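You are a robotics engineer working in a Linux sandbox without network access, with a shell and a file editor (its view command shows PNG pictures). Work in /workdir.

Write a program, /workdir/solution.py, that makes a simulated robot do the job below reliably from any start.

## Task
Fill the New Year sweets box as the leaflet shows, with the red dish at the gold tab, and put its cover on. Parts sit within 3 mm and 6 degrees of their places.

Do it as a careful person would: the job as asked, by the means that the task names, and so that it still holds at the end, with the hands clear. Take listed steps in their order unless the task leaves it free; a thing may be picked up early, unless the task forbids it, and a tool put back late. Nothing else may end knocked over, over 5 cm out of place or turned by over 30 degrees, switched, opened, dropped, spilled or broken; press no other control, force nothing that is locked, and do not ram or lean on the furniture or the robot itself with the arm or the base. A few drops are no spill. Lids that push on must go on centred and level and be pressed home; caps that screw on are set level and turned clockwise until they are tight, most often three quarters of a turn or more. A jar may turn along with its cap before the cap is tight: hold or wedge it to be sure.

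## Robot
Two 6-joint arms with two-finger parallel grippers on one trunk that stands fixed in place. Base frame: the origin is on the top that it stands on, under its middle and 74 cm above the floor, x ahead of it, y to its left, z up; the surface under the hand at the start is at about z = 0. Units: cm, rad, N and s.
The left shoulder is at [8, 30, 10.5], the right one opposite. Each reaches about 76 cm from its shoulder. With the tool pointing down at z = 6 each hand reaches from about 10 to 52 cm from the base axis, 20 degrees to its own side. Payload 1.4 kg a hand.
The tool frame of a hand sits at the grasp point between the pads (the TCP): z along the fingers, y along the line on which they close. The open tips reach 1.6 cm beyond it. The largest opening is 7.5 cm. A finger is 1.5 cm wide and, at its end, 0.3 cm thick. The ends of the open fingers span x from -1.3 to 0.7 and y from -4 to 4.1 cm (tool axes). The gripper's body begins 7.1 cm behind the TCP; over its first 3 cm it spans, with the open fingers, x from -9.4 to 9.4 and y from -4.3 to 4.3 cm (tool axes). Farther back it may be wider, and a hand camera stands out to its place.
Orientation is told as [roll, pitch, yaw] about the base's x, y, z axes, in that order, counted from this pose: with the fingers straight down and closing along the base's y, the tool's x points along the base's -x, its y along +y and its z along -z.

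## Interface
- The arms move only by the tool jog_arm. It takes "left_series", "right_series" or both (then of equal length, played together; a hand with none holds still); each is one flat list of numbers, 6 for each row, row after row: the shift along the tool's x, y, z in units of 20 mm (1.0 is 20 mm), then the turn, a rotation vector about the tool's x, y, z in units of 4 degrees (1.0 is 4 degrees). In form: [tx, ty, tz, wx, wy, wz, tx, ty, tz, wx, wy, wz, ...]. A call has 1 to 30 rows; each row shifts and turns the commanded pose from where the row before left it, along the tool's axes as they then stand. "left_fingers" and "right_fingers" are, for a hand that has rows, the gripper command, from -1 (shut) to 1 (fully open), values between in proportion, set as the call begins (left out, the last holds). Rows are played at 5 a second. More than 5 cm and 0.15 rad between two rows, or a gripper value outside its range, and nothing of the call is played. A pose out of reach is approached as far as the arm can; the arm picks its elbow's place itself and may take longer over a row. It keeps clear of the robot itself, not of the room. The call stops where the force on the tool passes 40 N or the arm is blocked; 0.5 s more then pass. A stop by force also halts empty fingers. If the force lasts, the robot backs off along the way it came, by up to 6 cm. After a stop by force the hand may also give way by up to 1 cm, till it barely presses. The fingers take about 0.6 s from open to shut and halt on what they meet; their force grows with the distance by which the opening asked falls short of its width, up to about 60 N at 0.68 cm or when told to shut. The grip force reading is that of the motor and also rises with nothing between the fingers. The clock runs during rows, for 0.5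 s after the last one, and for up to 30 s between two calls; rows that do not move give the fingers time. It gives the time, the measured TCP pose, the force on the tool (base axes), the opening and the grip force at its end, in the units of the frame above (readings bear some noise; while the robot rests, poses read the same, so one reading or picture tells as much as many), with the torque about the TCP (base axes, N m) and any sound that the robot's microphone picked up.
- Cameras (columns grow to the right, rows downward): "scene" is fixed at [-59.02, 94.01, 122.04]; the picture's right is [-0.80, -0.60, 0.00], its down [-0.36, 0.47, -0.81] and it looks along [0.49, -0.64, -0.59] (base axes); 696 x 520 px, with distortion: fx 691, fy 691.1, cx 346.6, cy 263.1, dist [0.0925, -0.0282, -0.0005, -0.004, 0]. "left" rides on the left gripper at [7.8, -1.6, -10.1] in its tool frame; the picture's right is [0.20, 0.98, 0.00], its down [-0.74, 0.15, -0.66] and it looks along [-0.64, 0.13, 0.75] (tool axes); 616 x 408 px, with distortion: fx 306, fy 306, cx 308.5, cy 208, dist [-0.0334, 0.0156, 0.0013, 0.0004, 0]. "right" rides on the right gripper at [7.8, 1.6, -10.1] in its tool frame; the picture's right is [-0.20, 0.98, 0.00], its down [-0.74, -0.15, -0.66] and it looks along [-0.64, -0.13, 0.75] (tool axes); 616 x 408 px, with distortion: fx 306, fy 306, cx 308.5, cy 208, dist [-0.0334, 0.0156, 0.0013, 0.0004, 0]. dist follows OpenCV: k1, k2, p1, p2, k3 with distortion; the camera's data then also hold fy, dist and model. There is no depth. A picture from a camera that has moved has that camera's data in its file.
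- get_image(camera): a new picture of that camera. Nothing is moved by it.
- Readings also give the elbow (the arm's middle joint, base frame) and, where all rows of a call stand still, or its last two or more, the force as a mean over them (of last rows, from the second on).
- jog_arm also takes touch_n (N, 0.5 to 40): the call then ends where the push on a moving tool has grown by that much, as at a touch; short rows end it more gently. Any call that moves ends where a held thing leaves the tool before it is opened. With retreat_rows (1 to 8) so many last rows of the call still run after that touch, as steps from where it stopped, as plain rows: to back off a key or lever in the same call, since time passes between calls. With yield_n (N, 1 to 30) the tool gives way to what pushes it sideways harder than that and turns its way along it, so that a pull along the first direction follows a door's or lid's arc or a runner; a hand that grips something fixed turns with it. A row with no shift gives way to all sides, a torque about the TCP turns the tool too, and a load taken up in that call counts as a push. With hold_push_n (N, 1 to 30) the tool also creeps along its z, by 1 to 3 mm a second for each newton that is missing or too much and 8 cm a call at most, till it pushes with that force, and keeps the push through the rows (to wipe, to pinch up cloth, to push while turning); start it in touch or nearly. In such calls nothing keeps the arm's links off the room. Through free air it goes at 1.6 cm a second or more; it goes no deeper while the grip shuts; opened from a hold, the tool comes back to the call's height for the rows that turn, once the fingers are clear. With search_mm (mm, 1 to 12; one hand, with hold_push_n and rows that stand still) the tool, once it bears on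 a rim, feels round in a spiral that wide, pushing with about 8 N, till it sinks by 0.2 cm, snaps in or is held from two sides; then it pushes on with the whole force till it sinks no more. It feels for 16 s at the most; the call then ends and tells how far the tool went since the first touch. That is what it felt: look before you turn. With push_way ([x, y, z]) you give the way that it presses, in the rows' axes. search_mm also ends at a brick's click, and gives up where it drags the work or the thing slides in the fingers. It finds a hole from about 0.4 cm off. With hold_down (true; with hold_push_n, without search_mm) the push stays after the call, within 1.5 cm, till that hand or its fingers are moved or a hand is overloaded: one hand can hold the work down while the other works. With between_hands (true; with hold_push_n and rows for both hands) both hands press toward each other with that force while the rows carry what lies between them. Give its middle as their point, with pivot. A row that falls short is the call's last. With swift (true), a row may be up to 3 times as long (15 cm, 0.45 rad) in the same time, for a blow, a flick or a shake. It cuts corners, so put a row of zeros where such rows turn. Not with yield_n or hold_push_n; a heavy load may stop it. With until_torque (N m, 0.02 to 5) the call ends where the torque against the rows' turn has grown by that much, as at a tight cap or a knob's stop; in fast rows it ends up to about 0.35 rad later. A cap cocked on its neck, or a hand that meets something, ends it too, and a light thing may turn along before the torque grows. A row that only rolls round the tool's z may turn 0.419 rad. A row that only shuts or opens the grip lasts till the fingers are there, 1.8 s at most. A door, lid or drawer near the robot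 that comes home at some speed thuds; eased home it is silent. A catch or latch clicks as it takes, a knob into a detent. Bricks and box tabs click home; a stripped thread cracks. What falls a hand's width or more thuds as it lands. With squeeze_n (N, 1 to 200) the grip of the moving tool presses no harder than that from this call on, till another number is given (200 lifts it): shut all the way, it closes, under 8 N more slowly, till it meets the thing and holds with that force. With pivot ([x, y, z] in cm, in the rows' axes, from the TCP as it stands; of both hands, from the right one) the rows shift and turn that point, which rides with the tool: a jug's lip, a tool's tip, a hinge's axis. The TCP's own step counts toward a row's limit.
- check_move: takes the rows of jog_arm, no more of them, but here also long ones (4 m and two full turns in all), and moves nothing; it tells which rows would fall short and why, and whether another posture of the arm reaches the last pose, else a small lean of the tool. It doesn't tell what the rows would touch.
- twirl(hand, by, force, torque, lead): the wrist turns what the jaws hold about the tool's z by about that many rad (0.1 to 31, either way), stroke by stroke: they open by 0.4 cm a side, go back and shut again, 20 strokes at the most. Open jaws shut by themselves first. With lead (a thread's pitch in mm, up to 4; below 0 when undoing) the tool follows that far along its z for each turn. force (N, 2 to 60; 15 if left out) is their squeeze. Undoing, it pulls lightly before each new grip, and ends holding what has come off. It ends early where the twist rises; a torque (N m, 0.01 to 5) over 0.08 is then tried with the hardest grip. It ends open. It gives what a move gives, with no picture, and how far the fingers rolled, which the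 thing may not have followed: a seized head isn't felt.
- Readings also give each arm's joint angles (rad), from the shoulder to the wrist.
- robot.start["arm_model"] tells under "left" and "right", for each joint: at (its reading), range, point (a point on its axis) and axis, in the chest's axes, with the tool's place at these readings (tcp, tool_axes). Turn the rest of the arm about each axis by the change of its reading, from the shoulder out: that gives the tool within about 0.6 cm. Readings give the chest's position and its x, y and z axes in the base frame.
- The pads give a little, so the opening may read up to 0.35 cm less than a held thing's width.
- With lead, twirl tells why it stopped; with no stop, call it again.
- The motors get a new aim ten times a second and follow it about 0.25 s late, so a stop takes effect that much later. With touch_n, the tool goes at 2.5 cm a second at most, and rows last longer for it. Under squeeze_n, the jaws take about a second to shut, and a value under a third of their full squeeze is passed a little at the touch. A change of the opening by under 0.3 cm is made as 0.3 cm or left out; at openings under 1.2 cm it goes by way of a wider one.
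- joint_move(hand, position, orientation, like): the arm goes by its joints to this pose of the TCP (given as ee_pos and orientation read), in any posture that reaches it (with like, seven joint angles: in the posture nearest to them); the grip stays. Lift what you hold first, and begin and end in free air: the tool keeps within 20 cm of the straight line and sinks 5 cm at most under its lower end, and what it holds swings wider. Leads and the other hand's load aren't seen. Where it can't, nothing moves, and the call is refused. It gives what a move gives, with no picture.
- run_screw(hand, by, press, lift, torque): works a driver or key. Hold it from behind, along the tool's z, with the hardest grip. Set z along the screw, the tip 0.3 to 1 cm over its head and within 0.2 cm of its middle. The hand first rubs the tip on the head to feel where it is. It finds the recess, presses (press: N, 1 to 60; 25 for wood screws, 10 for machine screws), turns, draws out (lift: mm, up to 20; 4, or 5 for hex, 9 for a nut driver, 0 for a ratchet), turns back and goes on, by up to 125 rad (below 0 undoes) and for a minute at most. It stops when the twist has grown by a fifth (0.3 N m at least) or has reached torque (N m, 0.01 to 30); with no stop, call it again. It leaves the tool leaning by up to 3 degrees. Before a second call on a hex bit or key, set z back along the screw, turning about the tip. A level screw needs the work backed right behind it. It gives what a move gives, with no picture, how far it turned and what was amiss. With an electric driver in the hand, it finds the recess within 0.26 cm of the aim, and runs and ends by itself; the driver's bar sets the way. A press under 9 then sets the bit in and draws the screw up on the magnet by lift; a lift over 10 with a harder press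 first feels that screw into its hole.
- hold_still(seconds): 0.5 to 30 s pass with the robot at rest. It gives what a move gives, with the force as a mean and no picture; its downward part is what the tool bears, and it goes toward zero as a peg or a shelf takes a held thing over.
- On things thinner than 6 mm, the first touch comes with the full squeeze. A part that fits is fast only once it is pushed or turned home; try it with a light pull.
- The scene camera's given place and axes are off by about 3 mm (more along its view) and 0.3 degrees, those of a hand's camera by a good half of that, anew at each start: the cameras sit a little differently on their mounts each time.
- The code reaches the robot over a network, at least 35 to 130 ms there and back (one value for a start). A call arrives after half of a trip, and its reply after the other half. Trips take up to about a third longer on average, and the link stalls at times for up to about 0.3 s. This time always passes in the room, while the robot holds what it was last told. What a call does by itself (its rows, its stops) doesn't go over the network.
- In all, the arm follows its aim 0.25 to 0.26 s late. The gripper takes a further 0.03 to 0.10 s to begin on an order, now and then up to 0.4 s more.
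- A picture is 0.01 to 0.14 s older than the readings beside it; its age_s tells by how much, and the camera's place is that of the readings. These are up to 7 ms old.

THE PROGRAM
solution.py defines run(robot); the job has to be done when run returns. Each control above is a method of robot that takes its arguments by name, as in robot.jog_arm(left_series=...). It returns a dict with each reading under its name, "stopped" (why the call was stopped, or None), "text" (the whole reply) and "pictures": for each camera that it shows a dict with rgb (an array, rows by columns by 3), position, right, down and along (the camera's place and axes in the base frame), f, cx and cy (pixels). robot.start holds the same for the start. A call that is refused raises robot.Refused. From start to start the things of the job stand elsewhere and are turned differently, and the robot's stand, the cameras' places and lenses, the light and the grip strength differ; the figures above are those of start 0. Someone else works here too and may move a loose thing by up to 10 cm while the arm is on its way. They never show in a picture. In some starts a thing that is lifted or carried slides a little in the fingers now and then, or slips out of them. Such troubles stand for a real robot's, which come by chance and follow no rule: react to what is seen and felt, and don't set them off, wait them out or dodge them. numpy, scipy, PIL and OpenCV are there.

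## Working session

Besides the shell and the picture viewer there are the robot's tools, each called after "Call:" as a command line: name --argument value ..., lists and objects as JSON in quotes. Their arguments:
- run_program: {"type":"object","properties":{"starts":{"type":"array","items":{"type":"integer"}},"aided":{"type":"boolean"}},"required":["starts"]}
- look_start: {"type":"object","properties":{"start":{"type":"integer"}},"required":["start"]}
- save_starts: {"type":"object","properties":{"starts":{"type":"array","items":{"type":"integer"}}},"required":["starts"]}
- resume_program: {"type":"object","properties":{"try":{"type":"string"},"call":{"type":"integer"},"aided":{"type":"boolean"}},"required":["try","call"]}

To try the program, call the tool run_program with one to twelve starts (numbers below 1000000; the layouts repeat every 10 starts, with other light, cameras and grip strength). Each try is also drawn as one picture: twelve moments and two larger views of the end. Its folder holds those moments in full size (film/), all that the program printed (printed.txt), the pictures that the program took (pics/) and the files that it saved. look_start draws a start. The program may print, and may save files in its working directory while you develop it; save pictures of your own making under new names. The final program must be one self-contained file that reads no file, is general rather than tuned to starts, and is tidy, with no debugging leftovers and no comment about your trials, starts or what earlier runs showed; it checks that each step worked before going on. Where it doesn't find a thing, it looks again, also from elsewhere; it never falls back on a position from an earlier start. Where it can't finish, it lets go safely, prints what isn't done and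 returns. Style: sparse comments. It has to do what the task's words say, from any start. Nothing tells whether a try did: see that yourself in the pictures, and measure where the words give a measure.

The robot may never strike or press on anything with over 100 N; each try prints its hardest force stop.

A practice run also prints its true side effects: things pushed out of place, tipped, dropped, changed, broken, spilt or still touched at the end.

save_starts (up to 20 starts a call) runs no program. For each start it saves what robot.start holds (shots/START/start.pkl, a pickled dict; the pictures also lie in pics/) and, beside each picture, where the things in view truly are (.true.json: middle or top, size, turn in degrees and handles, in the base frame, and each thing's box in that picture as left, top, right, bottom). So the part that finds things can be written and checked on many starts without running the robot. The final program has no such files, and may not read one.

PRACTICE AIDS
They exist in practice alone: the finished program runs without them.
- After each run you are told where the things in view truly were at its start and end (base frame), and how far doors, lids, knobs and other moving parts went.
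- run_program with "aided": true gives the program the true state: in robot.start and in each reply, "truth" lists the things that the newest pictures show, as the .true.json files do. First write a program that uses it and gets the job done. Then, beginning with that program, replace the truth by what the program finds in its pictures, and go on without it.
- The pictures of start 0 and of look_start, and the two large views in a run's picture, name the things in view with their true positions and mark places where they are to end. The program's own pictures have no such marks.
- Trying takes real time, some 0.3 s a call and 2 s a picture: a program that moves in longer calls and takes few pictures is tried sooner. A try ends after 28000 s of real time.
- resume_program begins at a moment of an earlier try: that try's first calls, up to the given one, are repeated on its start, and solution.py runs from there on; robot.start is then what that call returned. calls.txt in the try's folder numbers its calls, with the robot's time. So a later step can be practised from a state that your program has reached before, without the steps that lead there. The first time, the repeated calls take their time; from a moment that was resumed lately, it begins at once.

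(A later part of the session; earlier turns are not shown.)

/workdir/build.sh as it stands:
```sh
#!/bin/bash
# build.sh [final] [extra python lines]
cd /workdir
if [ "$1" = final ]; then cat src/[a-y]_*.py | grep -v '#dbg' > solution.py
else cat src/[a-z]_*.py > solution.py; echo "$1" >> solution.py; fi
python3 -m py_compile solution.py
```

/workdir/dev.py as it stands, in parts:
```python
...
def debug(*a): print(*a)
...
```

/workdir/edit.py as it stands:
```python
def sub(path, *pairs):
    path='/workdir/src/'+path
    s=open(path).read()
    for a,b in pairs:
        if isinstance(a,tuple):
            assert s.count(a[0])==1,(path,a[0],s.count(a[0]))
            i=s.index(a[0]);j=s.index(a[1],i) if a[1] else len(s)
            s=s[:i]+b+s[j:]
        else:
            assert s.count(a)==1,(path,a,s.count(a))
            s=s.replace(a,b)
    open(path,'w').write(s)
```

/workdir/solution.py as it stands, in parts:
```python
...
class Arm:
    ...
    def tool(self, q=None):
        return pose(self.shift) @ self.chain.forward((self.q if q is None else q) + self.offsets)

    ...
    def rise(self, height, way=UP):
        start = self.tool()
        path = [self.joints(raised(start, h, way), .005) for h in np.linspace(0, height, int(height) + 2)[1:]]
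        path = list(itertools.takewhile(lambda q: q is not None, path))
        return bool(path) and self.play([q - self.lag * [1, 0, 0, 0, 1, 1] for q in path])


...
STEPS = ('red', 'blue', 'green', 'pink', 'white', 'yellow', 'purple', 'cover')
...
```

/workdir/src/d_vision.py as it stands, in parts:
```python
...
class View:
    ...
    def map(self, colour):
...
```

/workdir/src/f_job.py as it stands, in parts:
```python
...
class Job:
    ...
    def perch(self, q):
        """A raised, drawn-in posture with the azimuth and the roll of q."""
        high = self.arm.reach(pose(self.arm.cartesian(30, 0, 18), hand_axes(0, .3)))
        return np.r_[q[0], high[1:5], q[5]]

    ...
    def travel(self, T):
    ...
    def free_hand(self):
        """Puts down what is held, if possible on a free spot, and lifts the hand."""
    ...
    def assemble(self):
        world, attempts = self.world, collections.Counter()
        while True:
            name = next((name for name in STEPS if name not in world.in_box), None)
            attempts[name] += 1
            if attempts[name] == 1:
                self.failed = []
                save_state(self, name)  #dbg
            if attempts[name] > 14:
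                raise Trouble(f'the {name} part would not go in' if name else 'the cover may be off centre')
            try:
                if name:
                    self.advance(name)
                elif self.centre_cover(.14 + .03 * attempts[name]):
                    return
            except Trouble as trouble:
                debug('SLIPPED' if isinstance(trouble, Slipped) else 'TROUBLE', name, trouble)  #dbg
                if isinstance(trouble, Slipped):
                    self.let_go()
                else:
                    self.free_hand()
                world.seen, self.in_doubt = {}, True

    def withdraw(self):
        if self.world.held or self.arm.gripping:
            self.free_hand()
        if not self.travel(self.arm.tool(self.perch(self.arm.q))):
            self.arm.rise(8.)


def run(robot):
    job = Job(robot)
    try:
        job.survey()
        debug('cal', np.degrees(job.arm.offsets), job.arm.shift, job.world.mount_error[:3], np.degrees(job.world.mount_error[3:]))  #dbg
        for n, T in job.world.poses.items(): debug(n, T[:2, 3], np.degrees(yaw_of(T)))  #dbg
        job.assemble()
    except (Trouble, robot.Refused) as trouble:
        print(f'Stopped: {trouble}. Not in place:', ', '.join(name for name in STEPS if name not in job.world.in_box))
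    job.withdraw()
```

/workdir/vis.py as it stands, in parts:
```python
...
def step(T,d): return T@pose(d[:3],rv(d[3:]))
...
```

View /tmp/leaf.png

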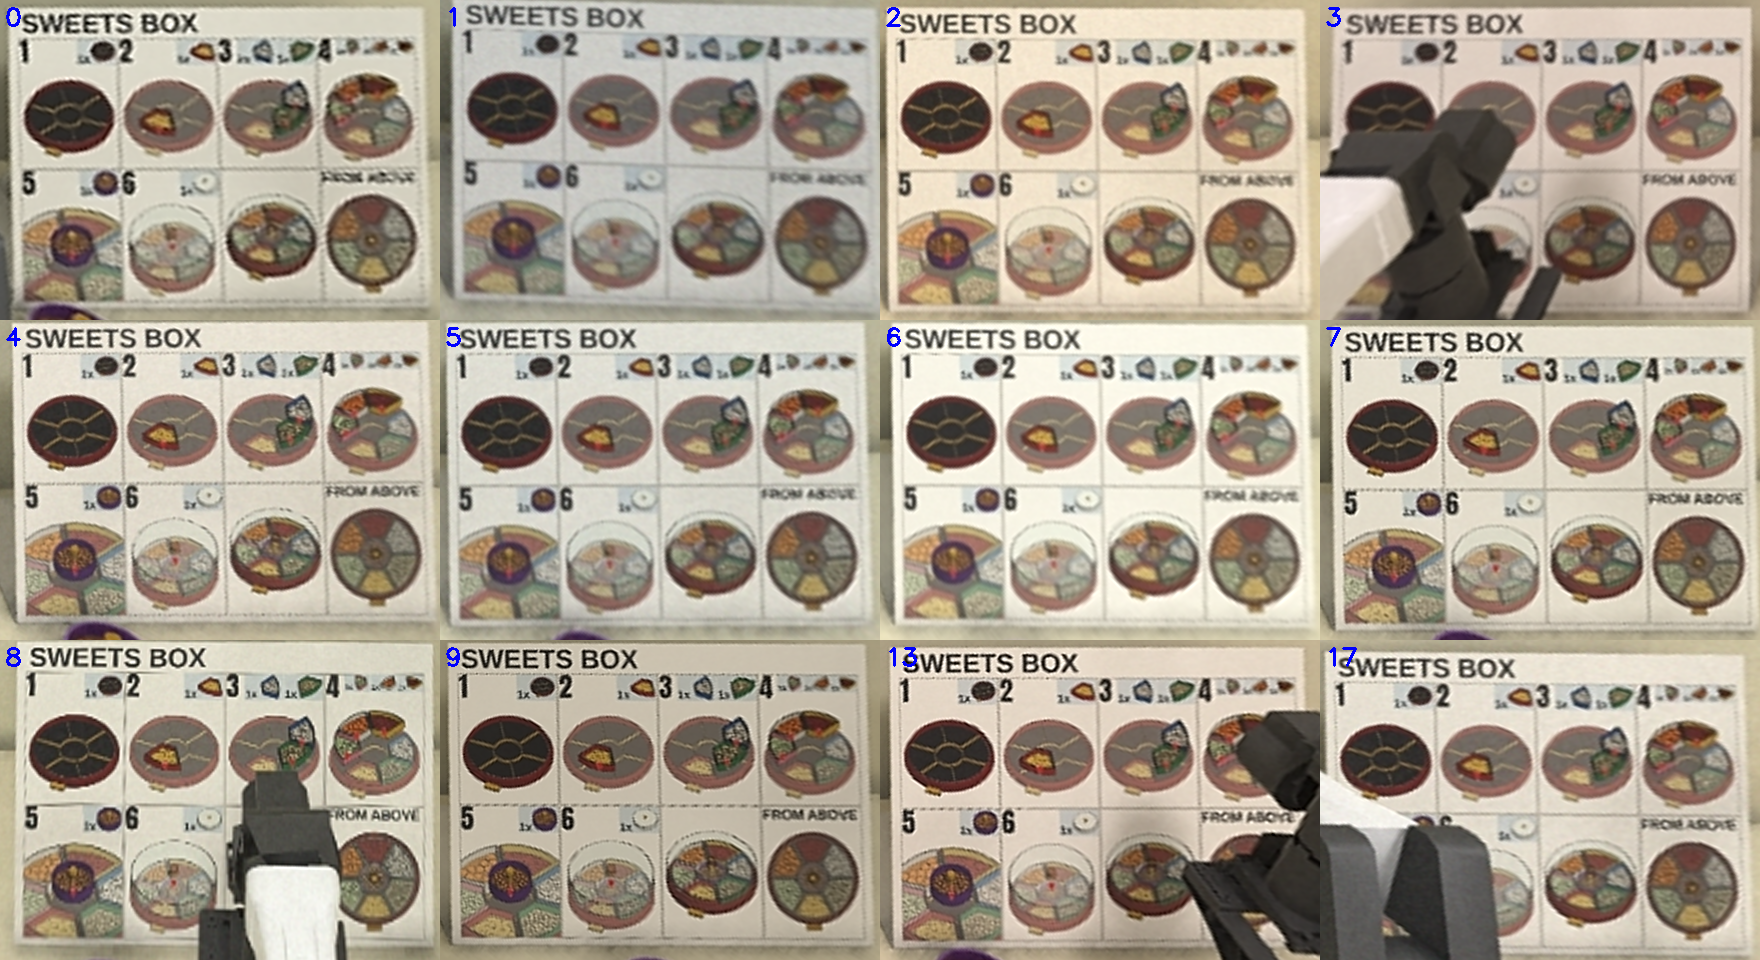

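```bash
cd /workdir && python3 - <<'E'
from edit import sub
sub('f_job.py',
("""                debug('SLIPPED' if isinstance(trouble, Slipped) else 'TROUBLE', name, trouble)  #dbg
""","""                debug('SLIPPED' if isinstance(trouble, Slipped) else 'TROUBLE', name, trouble)  #dbg
                print(f'Trying the {name or "cover"} part again: {trouble}.')
"""),
("""        if self.world.held or self.arm.gripping:
            self.free_hand()
        if not self.travel(self.arm.tool(self.perch(self.arm.q))):
            self.arm.rise(8.)
""","""        for step in (self.free_hand, self.let_go):
            if self.world.held or self.arm.gripping:
                with contextlib.suppress(Trouble, self.robot.Refused):
                    step()
        with contextlib.suppress(Trouble, self.robot.Refused):
            if not self.travel(self.arm.tool(self.perch(self.arm.q))):
                self.arm.rise(8.)
"""),
("""    except (Trouble, robot.Refused) as trouble:
        print(f'Stopped: {trouble}. Not in place:', ', '.join(name for name in STEPS if name not in job.world.in_box))
""","""    except (Trouble, robot.Refused, np.linalg.LinAlgError) as trouble:
        missing = [name for name in STEPS if name not in job.world.in_box]
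        print(f'Stopped: {trouble}. Not in place: {", ".join(missing) or "none"}.')
"""))
E
./build.sh final && grep -c '' solution.py && grep -n '.\{126,\}' solution.py; sed -n '/^def search/,/^LEAFLET_UP/p' solution.py | tail -12; tail -48 solution.py; cp -r src old/src_029; cp solution.py old/solution_029.py; md5sum solution.py
```

```text
1611
        row, column = np.unravel_index(score.argmax(), score.shape)
        peaks.append((float(score[row, column]), xs[column + half], ys[row + half], angle))
    for score, x, y, angle in sorted(peaks, reverse=True):
        if all(abs(wrap(angle - a)) > .5 or np.hypot(x - u, y - v) > 3 for _, u, v, a in kept):
            kept.append((score, x, y, angle))
    return [(score, frame @ upright(x, y, angle)) for score, x, y, angle in kept[:4]]


# ---------------------------------------------------------------- what stands where

LEAFLET_WIDTH, LEAFLET_HEIGHT = 42., 30.
LEAFLET_UP = np.array([np.sin(.49), 0, np.cos(.49)])
        if not misses or 'cover' not in world.in_box:
            raise Trouble('the cover does not show on the box')
        if length(np.mean(misses, 0)) < tolerance:
            return True
        self.transfer('cover')
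        return False

    def assemble(self):
        world, attempts = self.world, collections.Counter()
        while True:
            name = next((name for name in STEPS if name not in world.in_box), None)
            attempts[name] += 1
            if attempts[name] == 1:
                self.failed = []
            if attempts[name] > 14:
                raise Trouble(f'the {name} part would not go in' if name else 'the cover may be off centre')
            try:
                if name:
                    self.advance(name)
                elif self.centre_cover(.14 + .03 * attempts[name]):
                    return
            except Trouble as trouble:
                print(f'Trying the {name or "cover"} part again: {trouble}.')
                if isinstance(trouble, Slipped):
                    self.let_go()
                else:
                    self.free_hand()
                world.seen, self.in_doubt = {}, True

    def withdraw(self):
        for step in (self.free_hand, self.let_go):
            if self.world.held or self.arm.gripping:
                with contextlib.suppress(Trouble, self.robot.Refused):
                    step()
        with contextlib.suppress(Trouble, self.robot.Refused):
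            if not self.travel(self.arm.tool(self.perch(self.arm.q))):
                self.arm.rise(8.)


def run(robot):
    job = Job(robot)
    try:
        job.survey()
        job.assemble()
    except (Trouble, robot.Refused, np.linalg.LinAlgError) as trouble:
        missing = [name for name in STEPS if name not in job.world.in_box]
        print(f'Stopped: {trouble}. Not in place: {", ".join(missing) or "none"}.')
    job.withdraw()
52a6d251185f5268d2ba912100b935ca  solution.py
```

Call:
run_program --starts '[130,131,132,133,134,135,136,137,138,139,143,145]'

```text
start 130: the program ran to its end; ended at 517 s after 401 calls; force stops 0; side effects: none; picture: runs/029_start130/film.png
truly, at the start (base frame, cm): lacquer sweets box middle [29.0, -21.0, 1.5], turned -87.0 degrees; ginger dish middle [29.8, -64.0, 1.6], turned -102.0 degrees; lotus seed dish middle [47.0, -45.7, 1.6], turned 178.0 degrees; coconut dish middle [17.7, -42.3, 1.6], turned -175.0 degrees; melon seed dish middle [46.6, -62.1, 1.6], turned 4.0 degrees; kumquat dish middle [4.6, -59.8, 1.6], turned -125.0 degrees; winter melon dish middle [33.2, -43.4, 1.6], turned -106.0 degrees; peanut dish middle [50.0, -9.0, 2.5], turned -89.0 degrees; sweets box cover middle [28.5, 11.9, 4.2], turned -177.0 degrees
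truly, at the end (base frame, cm): lacquer sweets box middle [29.0, -21.0, 1.5], turned -87.0 degrees; ginger dish middle [21.6, -21.4, 2.6], turned 93.0 degrees; lotus seed dish middle [26.1, -28.4, 2.6], turned 153.0 degrees; coconut dish middle [34.3, -27.9, 2.6], turned -147.0 degrees; melon seed dish middle [38.2, -20.5, 2.6], turned -87.0 degrees; kumquat dish middle [33.7, -13.6, 2.6], turned -27.0 degrees; winter melon dish middle [25.4, -14.0, 2.6], turned 33.0 degrees; peanut dish middle [29.9, -21.0, 3.5], turned -93.0 degrees; sweets box cover middle [29.8, -21.0, 5.2], turned 143.0 degrees; leaflet middle [65.2, -28.0, 13.3], turned -90.0 degrees; folded pink t-shirt middle [25.3, 90.7, 5.2], turned -90.0 degrees; folded white t-shirt middle [26.0, 90.7, 3.1], turned -89.0 degrees; folded blue t-shirt middle [24.7, 91.3, 1.0], turned -91.0 degrees

start 131: the program ran to its end; ended at 525 s after 414 calls; force stops 0; side effects: none; picture: runs/029_start131/film.png
truly, at the start (base frame, cm): lacquer sweets box middle [26.9, -24.2, 1.5], turned -92.0 degrees; ginger dish middle [30.6, -61.7, 1.6], turned -86.0 degrees; lotus seed dish middle [45.1, -50.0, 1.6], turned -109.0 degrees; coconut dish middle [20.7, -46.0, 1.6], turned -95.0 degrees; melon seed dish middle [48.2, -69.8, 1.6], turned 66.0 degrees; kumquat dish middle [14.1, -59.9, 1.6], turned 5.0 degrees; winter melon dish middle [31.1, -45.8, 1.6], turned -91.0 degrees; peanut dish middle [48.8, -4.1, 2.5], turned -74.0 degrees; sweets box cover middle [42.0, 17.3, 4.2], turned -6.0 degrees
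truly, at the end (base frame, cm): lacquer sweets box middle [26.9, -24.2, 1.5], turned -92.0 degrees; ginger dish middle [19.6, -24.1, 2.6], turned 88.0 degrees; lotus seed dish middle [23.5, -31.4, 2.6], turned 149.0 degrees; coconut dish middle [31.9, -31.6, 2.6], turned -151.0 degrees; melon seed dish middle [36.0, -24.5, 2.6], turned -91.0 degrees; kumquat dish middle [32.1, -17.3, 2.6], turned -31.0 degrees; winter melon dish middle [23.9, -17.1, 2.6], turned 29.0 degrees; peanut dish middle [28.0, -24.3, 3.5], turned -80.0 degrees; sweets box cover middle [27.9, -24.3, 5.2], turned -35.0 degrees; leaflet middle [65.9, -26.4, 13.3], turned -92.0 degrees; folded pink t-shirt middle [25.3, 90.7, 5.2], turned -90.0 degrees; folded white t-shirt middle [26.0, 90.7, 3.1], turned -89.0 degrees; folded blue t-shirt middle [24.7, 91.3, 1.0], turned -91.0 degrees
Trying the blue part again: it does not show over its seat.

start 132: the program ran to its end; ended at 504 s after 392 calls; force stops 0; side effects: none; picture: runs/029_start132/film.png
truly, at the start (base frame, cm): lacquer sweets box middle [26.2, -24.2, 1.5], turned -90.0 degrees; ginger dish middle [28.9, -62.8, 1.6], turned 76.0 degrees; lotus seed dish middle [51.2, -55.6, 1.6], turned -16.0 degrees; coconut dish middle [7.1, -50.7, 1.6], turned -115.0 degrees; melon seed dish middle [55.6, -70.9, 1.6], turned -70.0 degrees; kumquat dish middle [7.1, -65.7, 1.6], turned -98.0 degrees; winter melon dish middle [35.3, -45.7, 1.6], turned -80.0 degrees; peanut dish middle [48.9, -14.8, 2.5], turned -88.0 degrees; sweets box cover middle [35.3, 10.8, 4.2], turned 175.0 degrees
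truly, at the end (base frame, cm): lacquer sweets box middle [26.2, -24.2, 1.5], turned -90.0 degrees; ginger dish middle [18.9, -24.2, 2.6], turned 90.0 degrees; lotus seed dish middle [23.0, -31.5, 2.6], turned 151.0 degrees; coconut dish middle [31.3, -31.4, 2.6], turned -150.0 degrees; melon seed dish middle [35.4, -24.2, 2.6], turned -90.0 degrees; kumquat dish middle [31.2, -17.1, 2.6], turned -30.0 degrees; winter melon dish middle [23.0, -17.1, 2.6], turned 30.0 degrees; peanut dish middle [27.1, -24.2, 3.5], turned -93.0 degrees; sweets box cover middle [27.0, -24.3, 5.2], turned 135.0 degrees; leaflet middle [65.9, -25.0, 13.3], turned -90.0 degrees; folded pink t-shirt middle [25.3, 90.7, 5.2], turned -90.0 degrees; folded white t-shirt middle [26.0, 90.7, 3.1], turned -89.0 degrees; folded blue t-shirt middle [24.7, 91.3, 1.0], turned -91.0 degrees

start 133: the program ran to its end; ended at 499 s after 385 calls; force stops 0; side effects: none; picture: runs/029_start133/film.png
truly, at the start (base frame, cm): lacquer sweets box middle [29.1, -21.5, 1.5], turned -88.0 degrees; ginger dish middle [31.1, -72.0, 1.6], turned 84.0 degrees; lotus seed dish middle [45.9, -47.5, 1.6], turned -104.0 degrees; coconut dish middle [10.6, -46.8, 1.6], turned 34.0 degrees; melon seed dish middle [60.5, -60.1, 1.6], turned 11.0 degrees; kumquat dish middle [8.1, -65.8, 1.6], turned 144.0 degrees; winter melon dish middle [31.4, -52.1, 1.6], turned -83.0 degrees; peanut dish middle [49.9, -10.9, 2.5], turned -87.0 degrees; sweets box cover middle [36.0, 12.7, 4.2], turned 72.0 degrees; leaflet middle [65.7, -26.6, 13.3], turned -90.0 degrees
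truly, at the end (base frame, cm): lacquer sweets box middle [29.1, -21.5, 1.5], turned -88.0 degrees; ginger dish middle [21.7, -21.9, 2.6], turned 92.0 degrees; lotus seed dish middle [26.1, -28.9, 2.6], turned 153.0 degrees; coconut dish middle [34.4, -28.6, 2.6], turned -148.0 degrees; melon seed dish middle [38.2, -21.1, 2.6], turned -88.0 degrees; kumquat dish middle [33.9, -14.2, 2.6], turned -28.0 degrees; winter melon dish middle [25.5, -14.4, 2.6], turned 32.0 degrees; peanut dish middle [30.0, -21.6, 3.5], turned -91.0 degrees; sweets box cover middle [29.9, -21.5, 5.2], turned 42.0 degrees; leaflet middle [65.7, -26.6, 13.3], turned -90.0 degrees; folded pink t-shirt middle [25.3, 90.7, 5.2], turned -90.0 degrees; folded white t-shirt middle [26.0, 90.7, 3.1], turned -89.0 degrees; folded blue t-shirt middle [24.7, 91.3, 1.0], turned -91.0 degrees

start 134: the program ran to its end; ended at 426 s after 343 calls; force stops 0; side effects: none; picture: runs/029_start134/film.png
truly, at the start (base frame, cm): lacquer sweets box middle [29.7, -23.9, 1.5], turned -178.0 degrees; ginger dish middle [30.3, -64.0, 1.6], turned -89.0 degrees; lotus seed dish middle [46.0, -49.6, 1.6], turned -109.0 degrees; coconut dish middle [17.8, -52.4, 1.6], turned 11.0 degrees; melon seed dish middle [50.6, -64.3, 1.6], turned -156.0 degrees; kumquat dish middle [14.7, -64.8, 1.6], turned -152.0 degrees; winter melon dish middle [34.5, -50.7, 1.6], turned -88.0 degrees; peanut dish middle [50.3, -14.0, 2.5], turned -86.0 degrees; sweets box cover middle [39.3, 10.4, 4.2], turned -71.0 degrees
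truly, at the end (base frame, cm): lacquer sweets box middle [29.7, -23.9, 1.5], turned -178.0 degrees; ginger dish middle [29.4, -16.4, 2.6], turned 2.0 degrees; lotus seed dish middle [22.4, -21.0, 2.6], turned 62.0 degrees; coconut dish middle [22.6, -29.2, 2.6], turned 122.0 degrees; melon seed dish middle [29.9, -33.1, 2.6], turned -178.0 degrees; kumquat dish middle [37.0, -28.7, 2.6], turned -118.0 degrees; winter melon dish middle [36.7, -20.3, 2.6], turned -58.0 degrees; peanut dish middle [29.6, -24.8, 3.5], turned -96.0 degrees; sweets box cover middle [29.6, -24.9, 5.2], turned -113.0 degrees; leaflet middle [66.2, -28.8, 13.3], turned -90.0 degrees; folded pink t-shirt middle [25.3, 90.7, 5.2], turned -90.0 degrees; folded white t-shirt middle [26.0, 90.7, 3.1], turned -89.0 degrees; folded blue t-shirt middle [24.7, 91.3, 1.0], turned -91.0 degrees
Trying the green part again: it is not in sight.

start 135: the program ran to its end; ended at 440 s after 333 calls; force stops 0; side effects: none; picture: runs/029_start135/film.png
truly, at the start (base frame, cm): lacquer sweets box middle [29.1, -25.0, 1.5], turned -86.0 degrees; ginger dish middle [29.8, -63.4, 1.6], turned -84.0 degrees; lotus seed dish middle [42.2, -48.6, 1.6], turned -86.0 degrees; coconut dish middle [20.0, -47.0, 1.6], turned -87.0 degrees; melon seed dish middle [47.3, -72.9, 1.6], turned 23.0 degrees; kumquat dish middle [15.4, -62.9, 1.6], turned -131.0 degrees; winter melon dish middle [30.2, -47.2, 1.6], turned -92.0 degrees; peanut dish middle [50.0, -18.0, 2.5], turned -92.0 degrees; sweets box cover middle [36.3, 12.1, 4.2], turned -67.0 degrees
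truly, at the end (base frame, cm): lacquer sweets box middle [29.1, -25.0, 1.5], turned -86.0 degrees; ginger dish middle [21.8, -25.5, 2.6], turned 93.0 degrees; lotus seed dish middle [26.3, -32.4, 2.6], turned 154.0 degrees; coconut dish middle [34.5, -31.9, 2.6], turned -146.0 degrees; melon seed dish middle [38.3, -24.4, 2.6], turned -86.0 degrees; kumquat dish middle [33.6, -17.7, 2.6], turned -26.0 degrees; winter melon dish middle [25.4, -18.2, 2.6], turned 34.0 degrees; peanut dish middle [30.0, -25.0, 3.5], turned -88.0 degrees; sweets box cover middle [30.0, -25.1, 5.2], turned -110.0 degrees; leaflet middle [65.7, -27.8, 13.3], turned -90.0 degrees; folded pink t-shirt middle [25.3, 90.7, 5.2], turned -90.0 degrees; folded white t-shirt middle [26.0, 90.7, 3.1], turned -89.0 degrees; folded blue t-shirt middle [24.7, 91.3, 1.0], turned -91.0 degrees

start 136: the program ran to its end; ended at 494 s after 396 calls; force stops 0; side effects: none; picture: runs/029_start136/film.png
truly, at the start (base frame, cm): lacquer sweets box middle [27.9, -20.6, 1.5], turned -84.0 degrees; ginger dish middle [26.9, -67.1, 1.6], turned 134.0 degrees; lotus seed dish middle [44.9, -49.2, 1.6], turned 70.0 degrees; coconut dish middle [10.6, -47.2, 1.6], turned 38.0 degrees; melon seed dish middle [57.7, -63.8, 1.6], turned -33.0 degrees; kumquat dish middle [6.2, -61.8, 1.6], turned -177.0 degrees; winter melon dish middle [31.8, -52.0, 1.6], turned -89.0 degrees; peanut dish middle [49.5, -12.2, 2.5], turned -82.0 degrees; sweets box cover middle [38.4, 16.2, 4.2], turned 102.0 degrees
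truly, at the end (base frame, cm): lacquer sweets box middle [27.9, -20.6, 1.5], turned -84.0 degrees; ginger dish middle [20.5, -21.3, 2.6], turned 97.0 degrees; lotus seed dish middle [25.4, -28.1, 2.6], turned 157.0 degrees; coconut dish middle [33.6, -27.2, 2.6], turned -143.0 degrees; melon seed dish middle [37.1, -19.6, 2.6], turned -84.0 degrees; kumquat dish middle [32.0, -13.0, 2.6], turned -24.0 degrees; winter melon dish middle [23.8, -13.9, 2.6], turned 37.0 degrees; peanut dish middle [28.7, -20.6, 3.5], turned -81.0 degrees; sweets box cover middle [28.7, -20.6, 5.2], turned 68.0 degrees; leaflet middle [65.9, -23.3, 13.3], turned -91.0 degrees; folded pink t-shirt middle [25.3, 90.7, 5.2], turned -90.0 degrees; folded white t-shirt middle [26.0, 90.7, 3.1], turned -89.0 degrees; folded blue t-shirt middle [24.7, 91.3, 1.0], turned -91.0 degrees

start 137: the program ran to its end; ended at 493 s after 390 calls; force stops 0; side effects: none; picture: runs/029_start137/film.png
truly, at the start (base frame, cm): lacquer sweets box middle [30.3, -24.3, 1.5], turned -91.0 degrees; ginger dish middle [22.9, -74.8, 1.6], turned -14.0 degrees; lotus seed dish middle [45.2, -47.2, 1.6], turned -91.0 degrees; coconut dish middle [20.3, -46.0, 1.6], turned -99.0 degrees; melon seed dish middle [41.5, -64.5, 1.6], turned -88.0 degrees; kumquat dish middle [11.4, -60.4, 1.6], turned -19.0 degrees; winter melon dish middle [31.0, -50.1, 1.6], turned -91.0 degrees; peanut dish middle [50.3, -12.8, 2.5], turned -93.0 degrees; sweets box cover middle [38.3, 9.4, 4.2], turned -82.0 degrees
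truly, at the end (base frame, cm): lacquer sweets box middle [30.3, -24.3, 1.5], turned -91.0 degrees; ginger dish middle [22.9, -24.1, 2.6], turned 89.0 degrees; lotus seed dish middle [26.9, -31.4, 2.6], turned 149.0 degrees; coconut dish middle [35.2, -31.5, 2.6], turned -151.0 degrees; melon seed dish middle [39.5, -24.4, 2.6], turned -91.0 degrees; kumquat dish middle [35.4, -17.1, 2.6], turned -31.0 degrees; winter melon dish middle [27.1, -17.1, 2.6], turned 29.0 degrees; peanut dish middle [31.2, -24.3, 3.5], turned -102.0 degrees; sweets box cover middle [31.1, -24.3, 5.2], turned -126.0 degrees; leaflet middle [66.0, -23.6, 13.3], turned -90.0 degrees; folded pink t-shirt middle [25.3, 90.7, 5.2], turned -90.0 degrees; folded white t-shirt middle [26.0, 90.7, 3.1], turned -89.0 degrees; folded blue t-shirt middle [24.7, 91.3, 1.0], turned -91.0 degrees

start 138: the program ran to its end; ended at 452 s after 366 calls; force stops 0; side effects: none; picture: runs/029_start138/film.png
truly, at the start (base frame, cm): lacquer sweets box middle [26.1, -22.7, 1.5], turned 179.0 degrees; ginger dish middle [28.9, -63.1, 1.6], turned -75.0 degrees; lotus seed dish middle [48.7, -45.9, 1.6], turned 72.0 degrees; coconut dish middle [15.6, -48.3, 1.6], turned -98.0 degrees; melon seed dish middle [44.2, -65.6, 1.6], turned 77.0 degrees; kumquat dish middle [11.2, -67.9, 1.6], turned 42.0 degrees; winter melon dish middle [30.7, -45.6, 1.6], turned -68.0 degrees; peanut dish middle [49.5, -14.1, 2.5], turned -92.0 degrees; sweets box cover middle [41.9, 15.9, 4.2], turned -117.0 degrees; leaflet middle [65.7, -26.3, 13.3], turned -90.0 degrees
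truly, at the end (base frame, cm): lacquer sweets box middle [26.1, -22.7, 1.5], turned 179.0 degrees; ginger dish middle [26.2, -15.4, 2.6], turned -1.0 degrees; lotus seed dish middle [19.0, -19.5, 2.6], turned 59.0 degrees; coconut dish middle [18.8, -27.8, 2.6], turned 119.0 degrees; melon seed dish middle [26.0, -32.0, 2.6], turned 180.0 degrees; kumquat dish middle [33.1, -28.0, 2.6], turned -121.0 degrees; winter melon dish middle [33.3, -19.6, 2.6], turned -61.0 degrees; peanut dish middle [26.0, -23.7, 3.5], turned -91.0 degrees; sweets box cover middle [25.9, -23.7, 5.2], turned -153.0 degrees; leaflet middle [65.7, -26.3, 13.3], turned -90.0 degrees; folded pink t-shirt middle [25.3, 90.7, 5.2], turned -90.0 degrees; folded white t-shirt middle [26.0, 90.7, 3.1], turned -89.0 degrees; folded blue t-shirt middle [24.7, 91.3, 1.0], turned -91.0 degrees

start 139: the program ran to its end; ended at 386 s after 299 calls; force stops 0; side effects: none; picture: runs/029_start139/film.png
truly, at the start (base frame, cm): lacquer sweets box middle [27.5, -21.4, 1.5], turned -89.0 degrees; ginger dish middle [30.6, -63.4, 1.6], turned -85.0 degrees; lotus seed dish middle [46.8, -45.7, 1.6], turned 81.0 degrees; coconut dish middle [17.7, -43.2, 1.6], turned 30.0 degrees; melon seed dish middle [44.5, -60.6, 1.6], turned -176.0 degrees; kumquat dish middle [12.8, -64.8, 1.6], turned -23.0 degrees; winter melon dish middle [33.4, -46.3, 1.6], turned -89.0 degrees; peanut dish middle [49.1, -15.3, 2.5], turned -83.0 degrees; sweets box cover middle [36.7, 12.7, 4.2], turned -175.0 degrees
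truly, at the end (base frame, cm): lacquer sweets box middle [27.5, -21.4, 1.5], turned -89.0 degrees; ginger dish middle [20.2, -21.6, 2.6], turned 91.0 degrees; lotus seed dish middle [24.4, -28.6, 2.6], turned 151.0 degrees; coconut dish middle [32.7, -28.6, 2.6], turned -149.0 degrees; melon seed dish middle [36.7, -21.2, 2.6], turned -89.0 degrees; kumquat dish middle [32.4, -14.2, 2.6], turned -29.0 degrees; winter melon dish middle [24.2, -14.4, 2.6], turned 31.0 degrees; peanut dish middle [28.4, -21.5, 3.5], turned -81.0 degrees; sweets box cover middle [28.4, -21.5, 5.2], turned 157.0 degrees; leaflet middle [66.0, -19.7, 13.3], turned -90.0 degrees; folded pink t-shirt middle [25.3, 90.7, 5.2], turned -90.0 degrees; folded white t-shirt middle [26.0, 90.7, 3.1], turned -89.0 degrees; folded blue t-shirt middle [24.7, 91.3, 1.0], turned -91.0 degrees

start 143: the program ran to its end; ended at 436 s after 360 calls; force stops 0; side effects: none; picture: runs/029_start143/film.png
truly, at the start (base frame, cm): lacquer sweets box middle [29.1, -21.5, 1.5], turned -88.0 degrees; ginger dish middle [31.1, -72.0, 1.6], turned 84.0 degrees; lotus seed dish middle [45.9, -47.5, 1.6], turned -104.0 degrees; coconut dish middle [10.6, -46.8, 1.6], turned 34.0 degrees; melon seed dish middle [60.5, -60.1, 1.6], turned 11.0 degrees; kumquat dish middle [8.1, -65.8, 1.6], turned 144.0 degrees; winter melon dish middle [31.4, -52.1, 1.6], turned -83.0 degrees; peanut dish middle [49.9, -10.9, 2.5], turned -87.0 degrees; sweets box cover middle [36.0, 12.7, 4.2], turned 72.0 degrees; leaflet middle [65.7, -26.6, 13.3], turned -90.0 degrees
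truly, at the end (base frame, cm): lacquer sweets box middle [29.1, -21.5, 1.5], turned -88.0 degrees; ginger dish middle [21.8, -21.9, 2.6], turned 92.0 degrees; lotus seed dish middle [26.2, -28.9, 2.6], turned 152.0 degrees; coconut dish middle [34.4, -28.6, 2.6], turned -148.0 degrees; melon seed dish middle [38.4, -21.3, 2.6], turned -88.0 degrees; kumquat dish middle [33.9, -14.3, 2.6], turned -28.0 degrees; winter melon dish middle [25.7, -14.6, 2.6], turned 32.0 degrees; peanut dish middle [30.0, -21.6, 3.5], turned -92.0 degrees; sweets box cover middle [30.1, -21.5, 5.2], turned 42.0 degrees; leaflet middle [65.7, -26.6, 13.3], turned -90.0 degrees; folded pink t-shirt middle [25.3, 90.7, 5.2], turned -90.0 degrees; folded white t-shirt middle [26.0, 90.7, 3.1], turned -89.0 degrees; folded blue t-shirt middle [24.7, 91.3, 1.0], turned -91.0 degrees

start 145: the program ran to its end; ended at 454 s after 355 calls; force stops 0; side effects: none; picture: runs/029_start145/film.png
truly, at the start (base frame, cm): lacquer sweets box middle [29.1, -25.0, 1.5], turned -86.0 degrees; ginger dish middle [29.8, -63.4, 1.6], turned -84.0 degrees; lotus seed dish middle [42.2, -48.6, 1.6], turned -86.0 degrees; coconut dish middle [20.0, -47.0, 1.6], turned -87.0 degrees; melon seed dish middle [47.3, -72.9, 1.6], turned 23.0 degrees; kumquat dish middle [15.4, -62.9, 1.6], turned -131.0 degrees; winter melon dish middle [30.2, -47.2, 1.6], turned -92.0 degrees; peanut dish middle [50.0, -18.0, 2.5], turned -92.0 degrees; sweets box cover middle [36.3, 12.1, 4.2], turned -67.0 degrees
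truly, at the end (base frame, cm): lacquer sweets box middle [29.1, -25.0, 1.5], turned -86.0 degrees; ginger dish middle [21.7, -25.6, 2.6], turned 94.0 degrees; lotus seed dish middle [26.3, -32.4, 2.6], turned 154.0 degrees; coconut dish middle [34.5, -31.9, 2.6], turned -146.0 degrees; melon seed dish middle [38.4, -24.4, 2.6], turned -86.0 degrees; kumquat dish middle [33.7, -17.6, 2.6], turned -26.0 degrees; winter melon dish middle [25.3, -18.1, 2.6], turned 34.0 degrees; peanut dish middle [30.0, -25.1, 3.5], turned -86.0 degrees; sweets box cover middle [30.0, -25.1, 5.2], turned -114.0 degrees; leaflet middle [65.7, -27.8, 13.3], turned -90.0 degrees; folded pink t-shirt middle [25.3, 90.7, 5.2], turned -90.0 degrees; folded white t-shirt middle [26.0, 90.7, 3.1], turned -89.0 degrees; folded blue t-shirt middle [24.7, 91.3, 1.0], turned -91.0 degrees
```

```bash
cd /workdir && ls runs/029_start131; cat > check2.py <<'E'
"""rows: start, then x y yaw of box, six dishes (ginger, lotus, coconut, melon, kumquat, winter), x y of peanut and cover"""
import sys,numpy as np
for line in sys.stdin:
    s,*v=map(float,line.split());v=np.array(v)
    a=np.radians(v[2]-90);c=v[:2]-.9*np.array([np.cos(a),np.sin(a)]);out=[]
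    for k in range(6):
        b=a+k*np.pi/3;p=v[3+3*k:6+3*k];out.append(f"{np.linalg.norm(p[:2]-c-8.25*np.array([np.cos(b),np.sin(b)]))*10:.1f}/{(p[2]+90-np.degrees(b)+180)%360-180:.0f}")
    print(int(s),*out,*[f"{np.linalg.norm(v[i:i+2]-c)*10:.1f}" for i in (21,23)])
E
python3 check2.py <<'E'
130 29.0 -21.0 -87 21.6 -21.4 93 26.1 -28.4 153 34.3 -27.9 -147 38.2 -20.5 -87 33.7 -13.6 -27 25.4 -14.0 33 29.9 -21.0 29.8 -21.0
131 26.9 -24.2 -92 19.6 -24.1 88 23.5 -31.4 149 31.9 -31.6 -151 36.0 -24.5 -91 32.1 -17.3 -31 23.9 -17.1 29 28.0 -24.3 27.9 -24.3
132 26.2 -24.2 -90 18.9 -24.2 90 23.0 -31.5 151 31.3 -31.4 -150 35.4 -24.2 -90 31.2 -17.1 -30 23.0 -17.1 30 27.1 -24.2 27.0 -24.3
133 29.1 -21.5 -88 21.7 -21.9 92 26.1 -28.9 153 34.4 -28.6 -148 38.2 -21.1 -88 33.9 -14.2 -28 25.5 -14.4 32 30.0 -21.6 29.9 -21.5
134 29.7 -23.9 -178 29.4 -16.4 2 22.4 -21.0 62 22.6 -29.2 122 29.9 -33.1 -178 37.0 -28.7 -118 36.7 -20.3 -58 29.6 -24.8 29.6 -24.9
135 29.1 -25.0 -86 21.8 -25.5 93 26.3 -32.4 154 34.5 -31.9 -146 38.3 -24.4 -86 33.6 -17.7 -26 25.4 -18.2 34 30.0 -25.0 30.0 -25.1
136 27.9 -20.6 -84 20.5 -21.3 97 25.4 -28.1 157 33.6 -27.2 -143 37.1 -19.6 -84 32.0 -13.0 -24 23.8 -13.9 37 28.7 -20.6 28.7 -20.6
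137 30.3 -24.3 -91 22.9 -24.1 89 26.9 -31.4 149 35.2 -31.5 -151 39.5 -24.4 -91 35.4 -17.1 -31 27.1 -17.1 29 31.2 -24.3 31.1 -24.3
138 26.1 -22.7 179 26.2 -15.4 -1 19.0 -19.5 59 18.8 -27.8 119 26.0 -32.0 180 33.1 -28.0 -121 33.3 -19.6 -61 26.0 -23.7 25.9 -23.7
139 27.5 -21.4 -89 20.2 -21.6 91 24.4 -28.6 151 32.7 -28.6 -149 36.7 -21.2 -89 32.4 -14.2 -29 24.2 -14.4 31 28.4 -21.5 28.4 -21.5
143 29.1 -21.5 -88 21.8 -21.9 92 26.2 -28.9 152 34.4 -28.6 -148 38.4 -21.3 -88 33.9 -14.3 -28 25.7 -14.6 32 30.0 -21.6 30.1 -21.5
145 29.1 -25.0 -86 21.7 -25.6 94 26.3 -32.4 154 34.5 -31.9 -146 38.4 -24.4 -86 33.7 -17.6 -26 25.3 -18.1 34 30.0 -25.1 30.0 -25.1
E
for d in runs/029_*; do echo $d $(cat $d/printed.txt | wc -l) $(grep -c 'left the tool' $d/calls.txt); done; head -20 runs/029_start131/calls.txt | cut -c1-200; grep -il 'thud' runs/029_*/*.txt
```

```text
calls.txt
film
film.png
pics
printed.txt
solution.py
130 0.6/0 1.1/0 1.0/0 0.7/0 0.6/0 0.3/0 0.5 1.1
131 1.6/0 1.9/1 2.4/1 0.5/1 1.0/1 1.6/1 2.1 1.2
132 0.5/0 1.6/1 0.9/0 0.5/0 0.5/0 0.5/0 0.0 1.4
133 1.5/0 1.5/1 1.4/0 0.9/0 0.3/0 1.5/0 1.3 1.0
134 1.6/0 0.9/0 1.4/0 1.3/0 0.3/0 1.3/0 1.3 1.7
135 0.3/-1 0.9/0 1.7/0 0.8/0 1.8/0 1.0/-0 0.6 1.6
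136 1.1/1 0.7/1 0.5/1 1.1/0 1.5/0 1.6/1 1.3 1.3
137 0.9/0 0.5/0 0.3/0 0.8/0 1.5/0 1.0/0 0.2 1.0
138 0.6/0 1.5/0 2.1/0 1.6/1 1.6/0 0.0/0 1.3 2.1
139 0.9/0 0.0/0 1.5/0 0.7/0 0.3/0 1.0/0 1.2 1.2
143 1.5/0 1.6/0 1.4/0 2.0/0 1.2/0 1.5/0 1.3 1.1
145 1.1/0 0.9/0 1.7/0 1.8/0 1.2/0 0.8/-0 1.6 1.6
runs/029_start130 0 0
runs/029_start131 1 0
runs/029_start132 0 0
runs/029_start133 0 0
runs/029_start134 1 0
runs/029_start135 0 0
runs/029_start136 0 0
runs/029_start137 0 0
runs/029_start138 0 0
runs/029_start139 0 0
runs/029_start143 0 0
runs/029_start145 0 0
1 3.6 s jog_arm
2 5.6 s jog_arm
3 5.7 s get_image
4 7.9 s check_move
5 11.5 s jog_arm
6 11.6 s get_image
7 11.8 s check_move
8 15.3 s jog_arm
9 15.4 s get_image
10 15.7 s check_move
11 21.2 s jog_arm
12 21.3 s get_image
13 21.6 s check_move
14 25.0 s jog_arm
15 25.1 s get_image
16 25.8 s check_move
17 27.8 s jog_arm
18 28.1 s get_image
19 28.8 s check_move
20 32.2 s jog_arm
```

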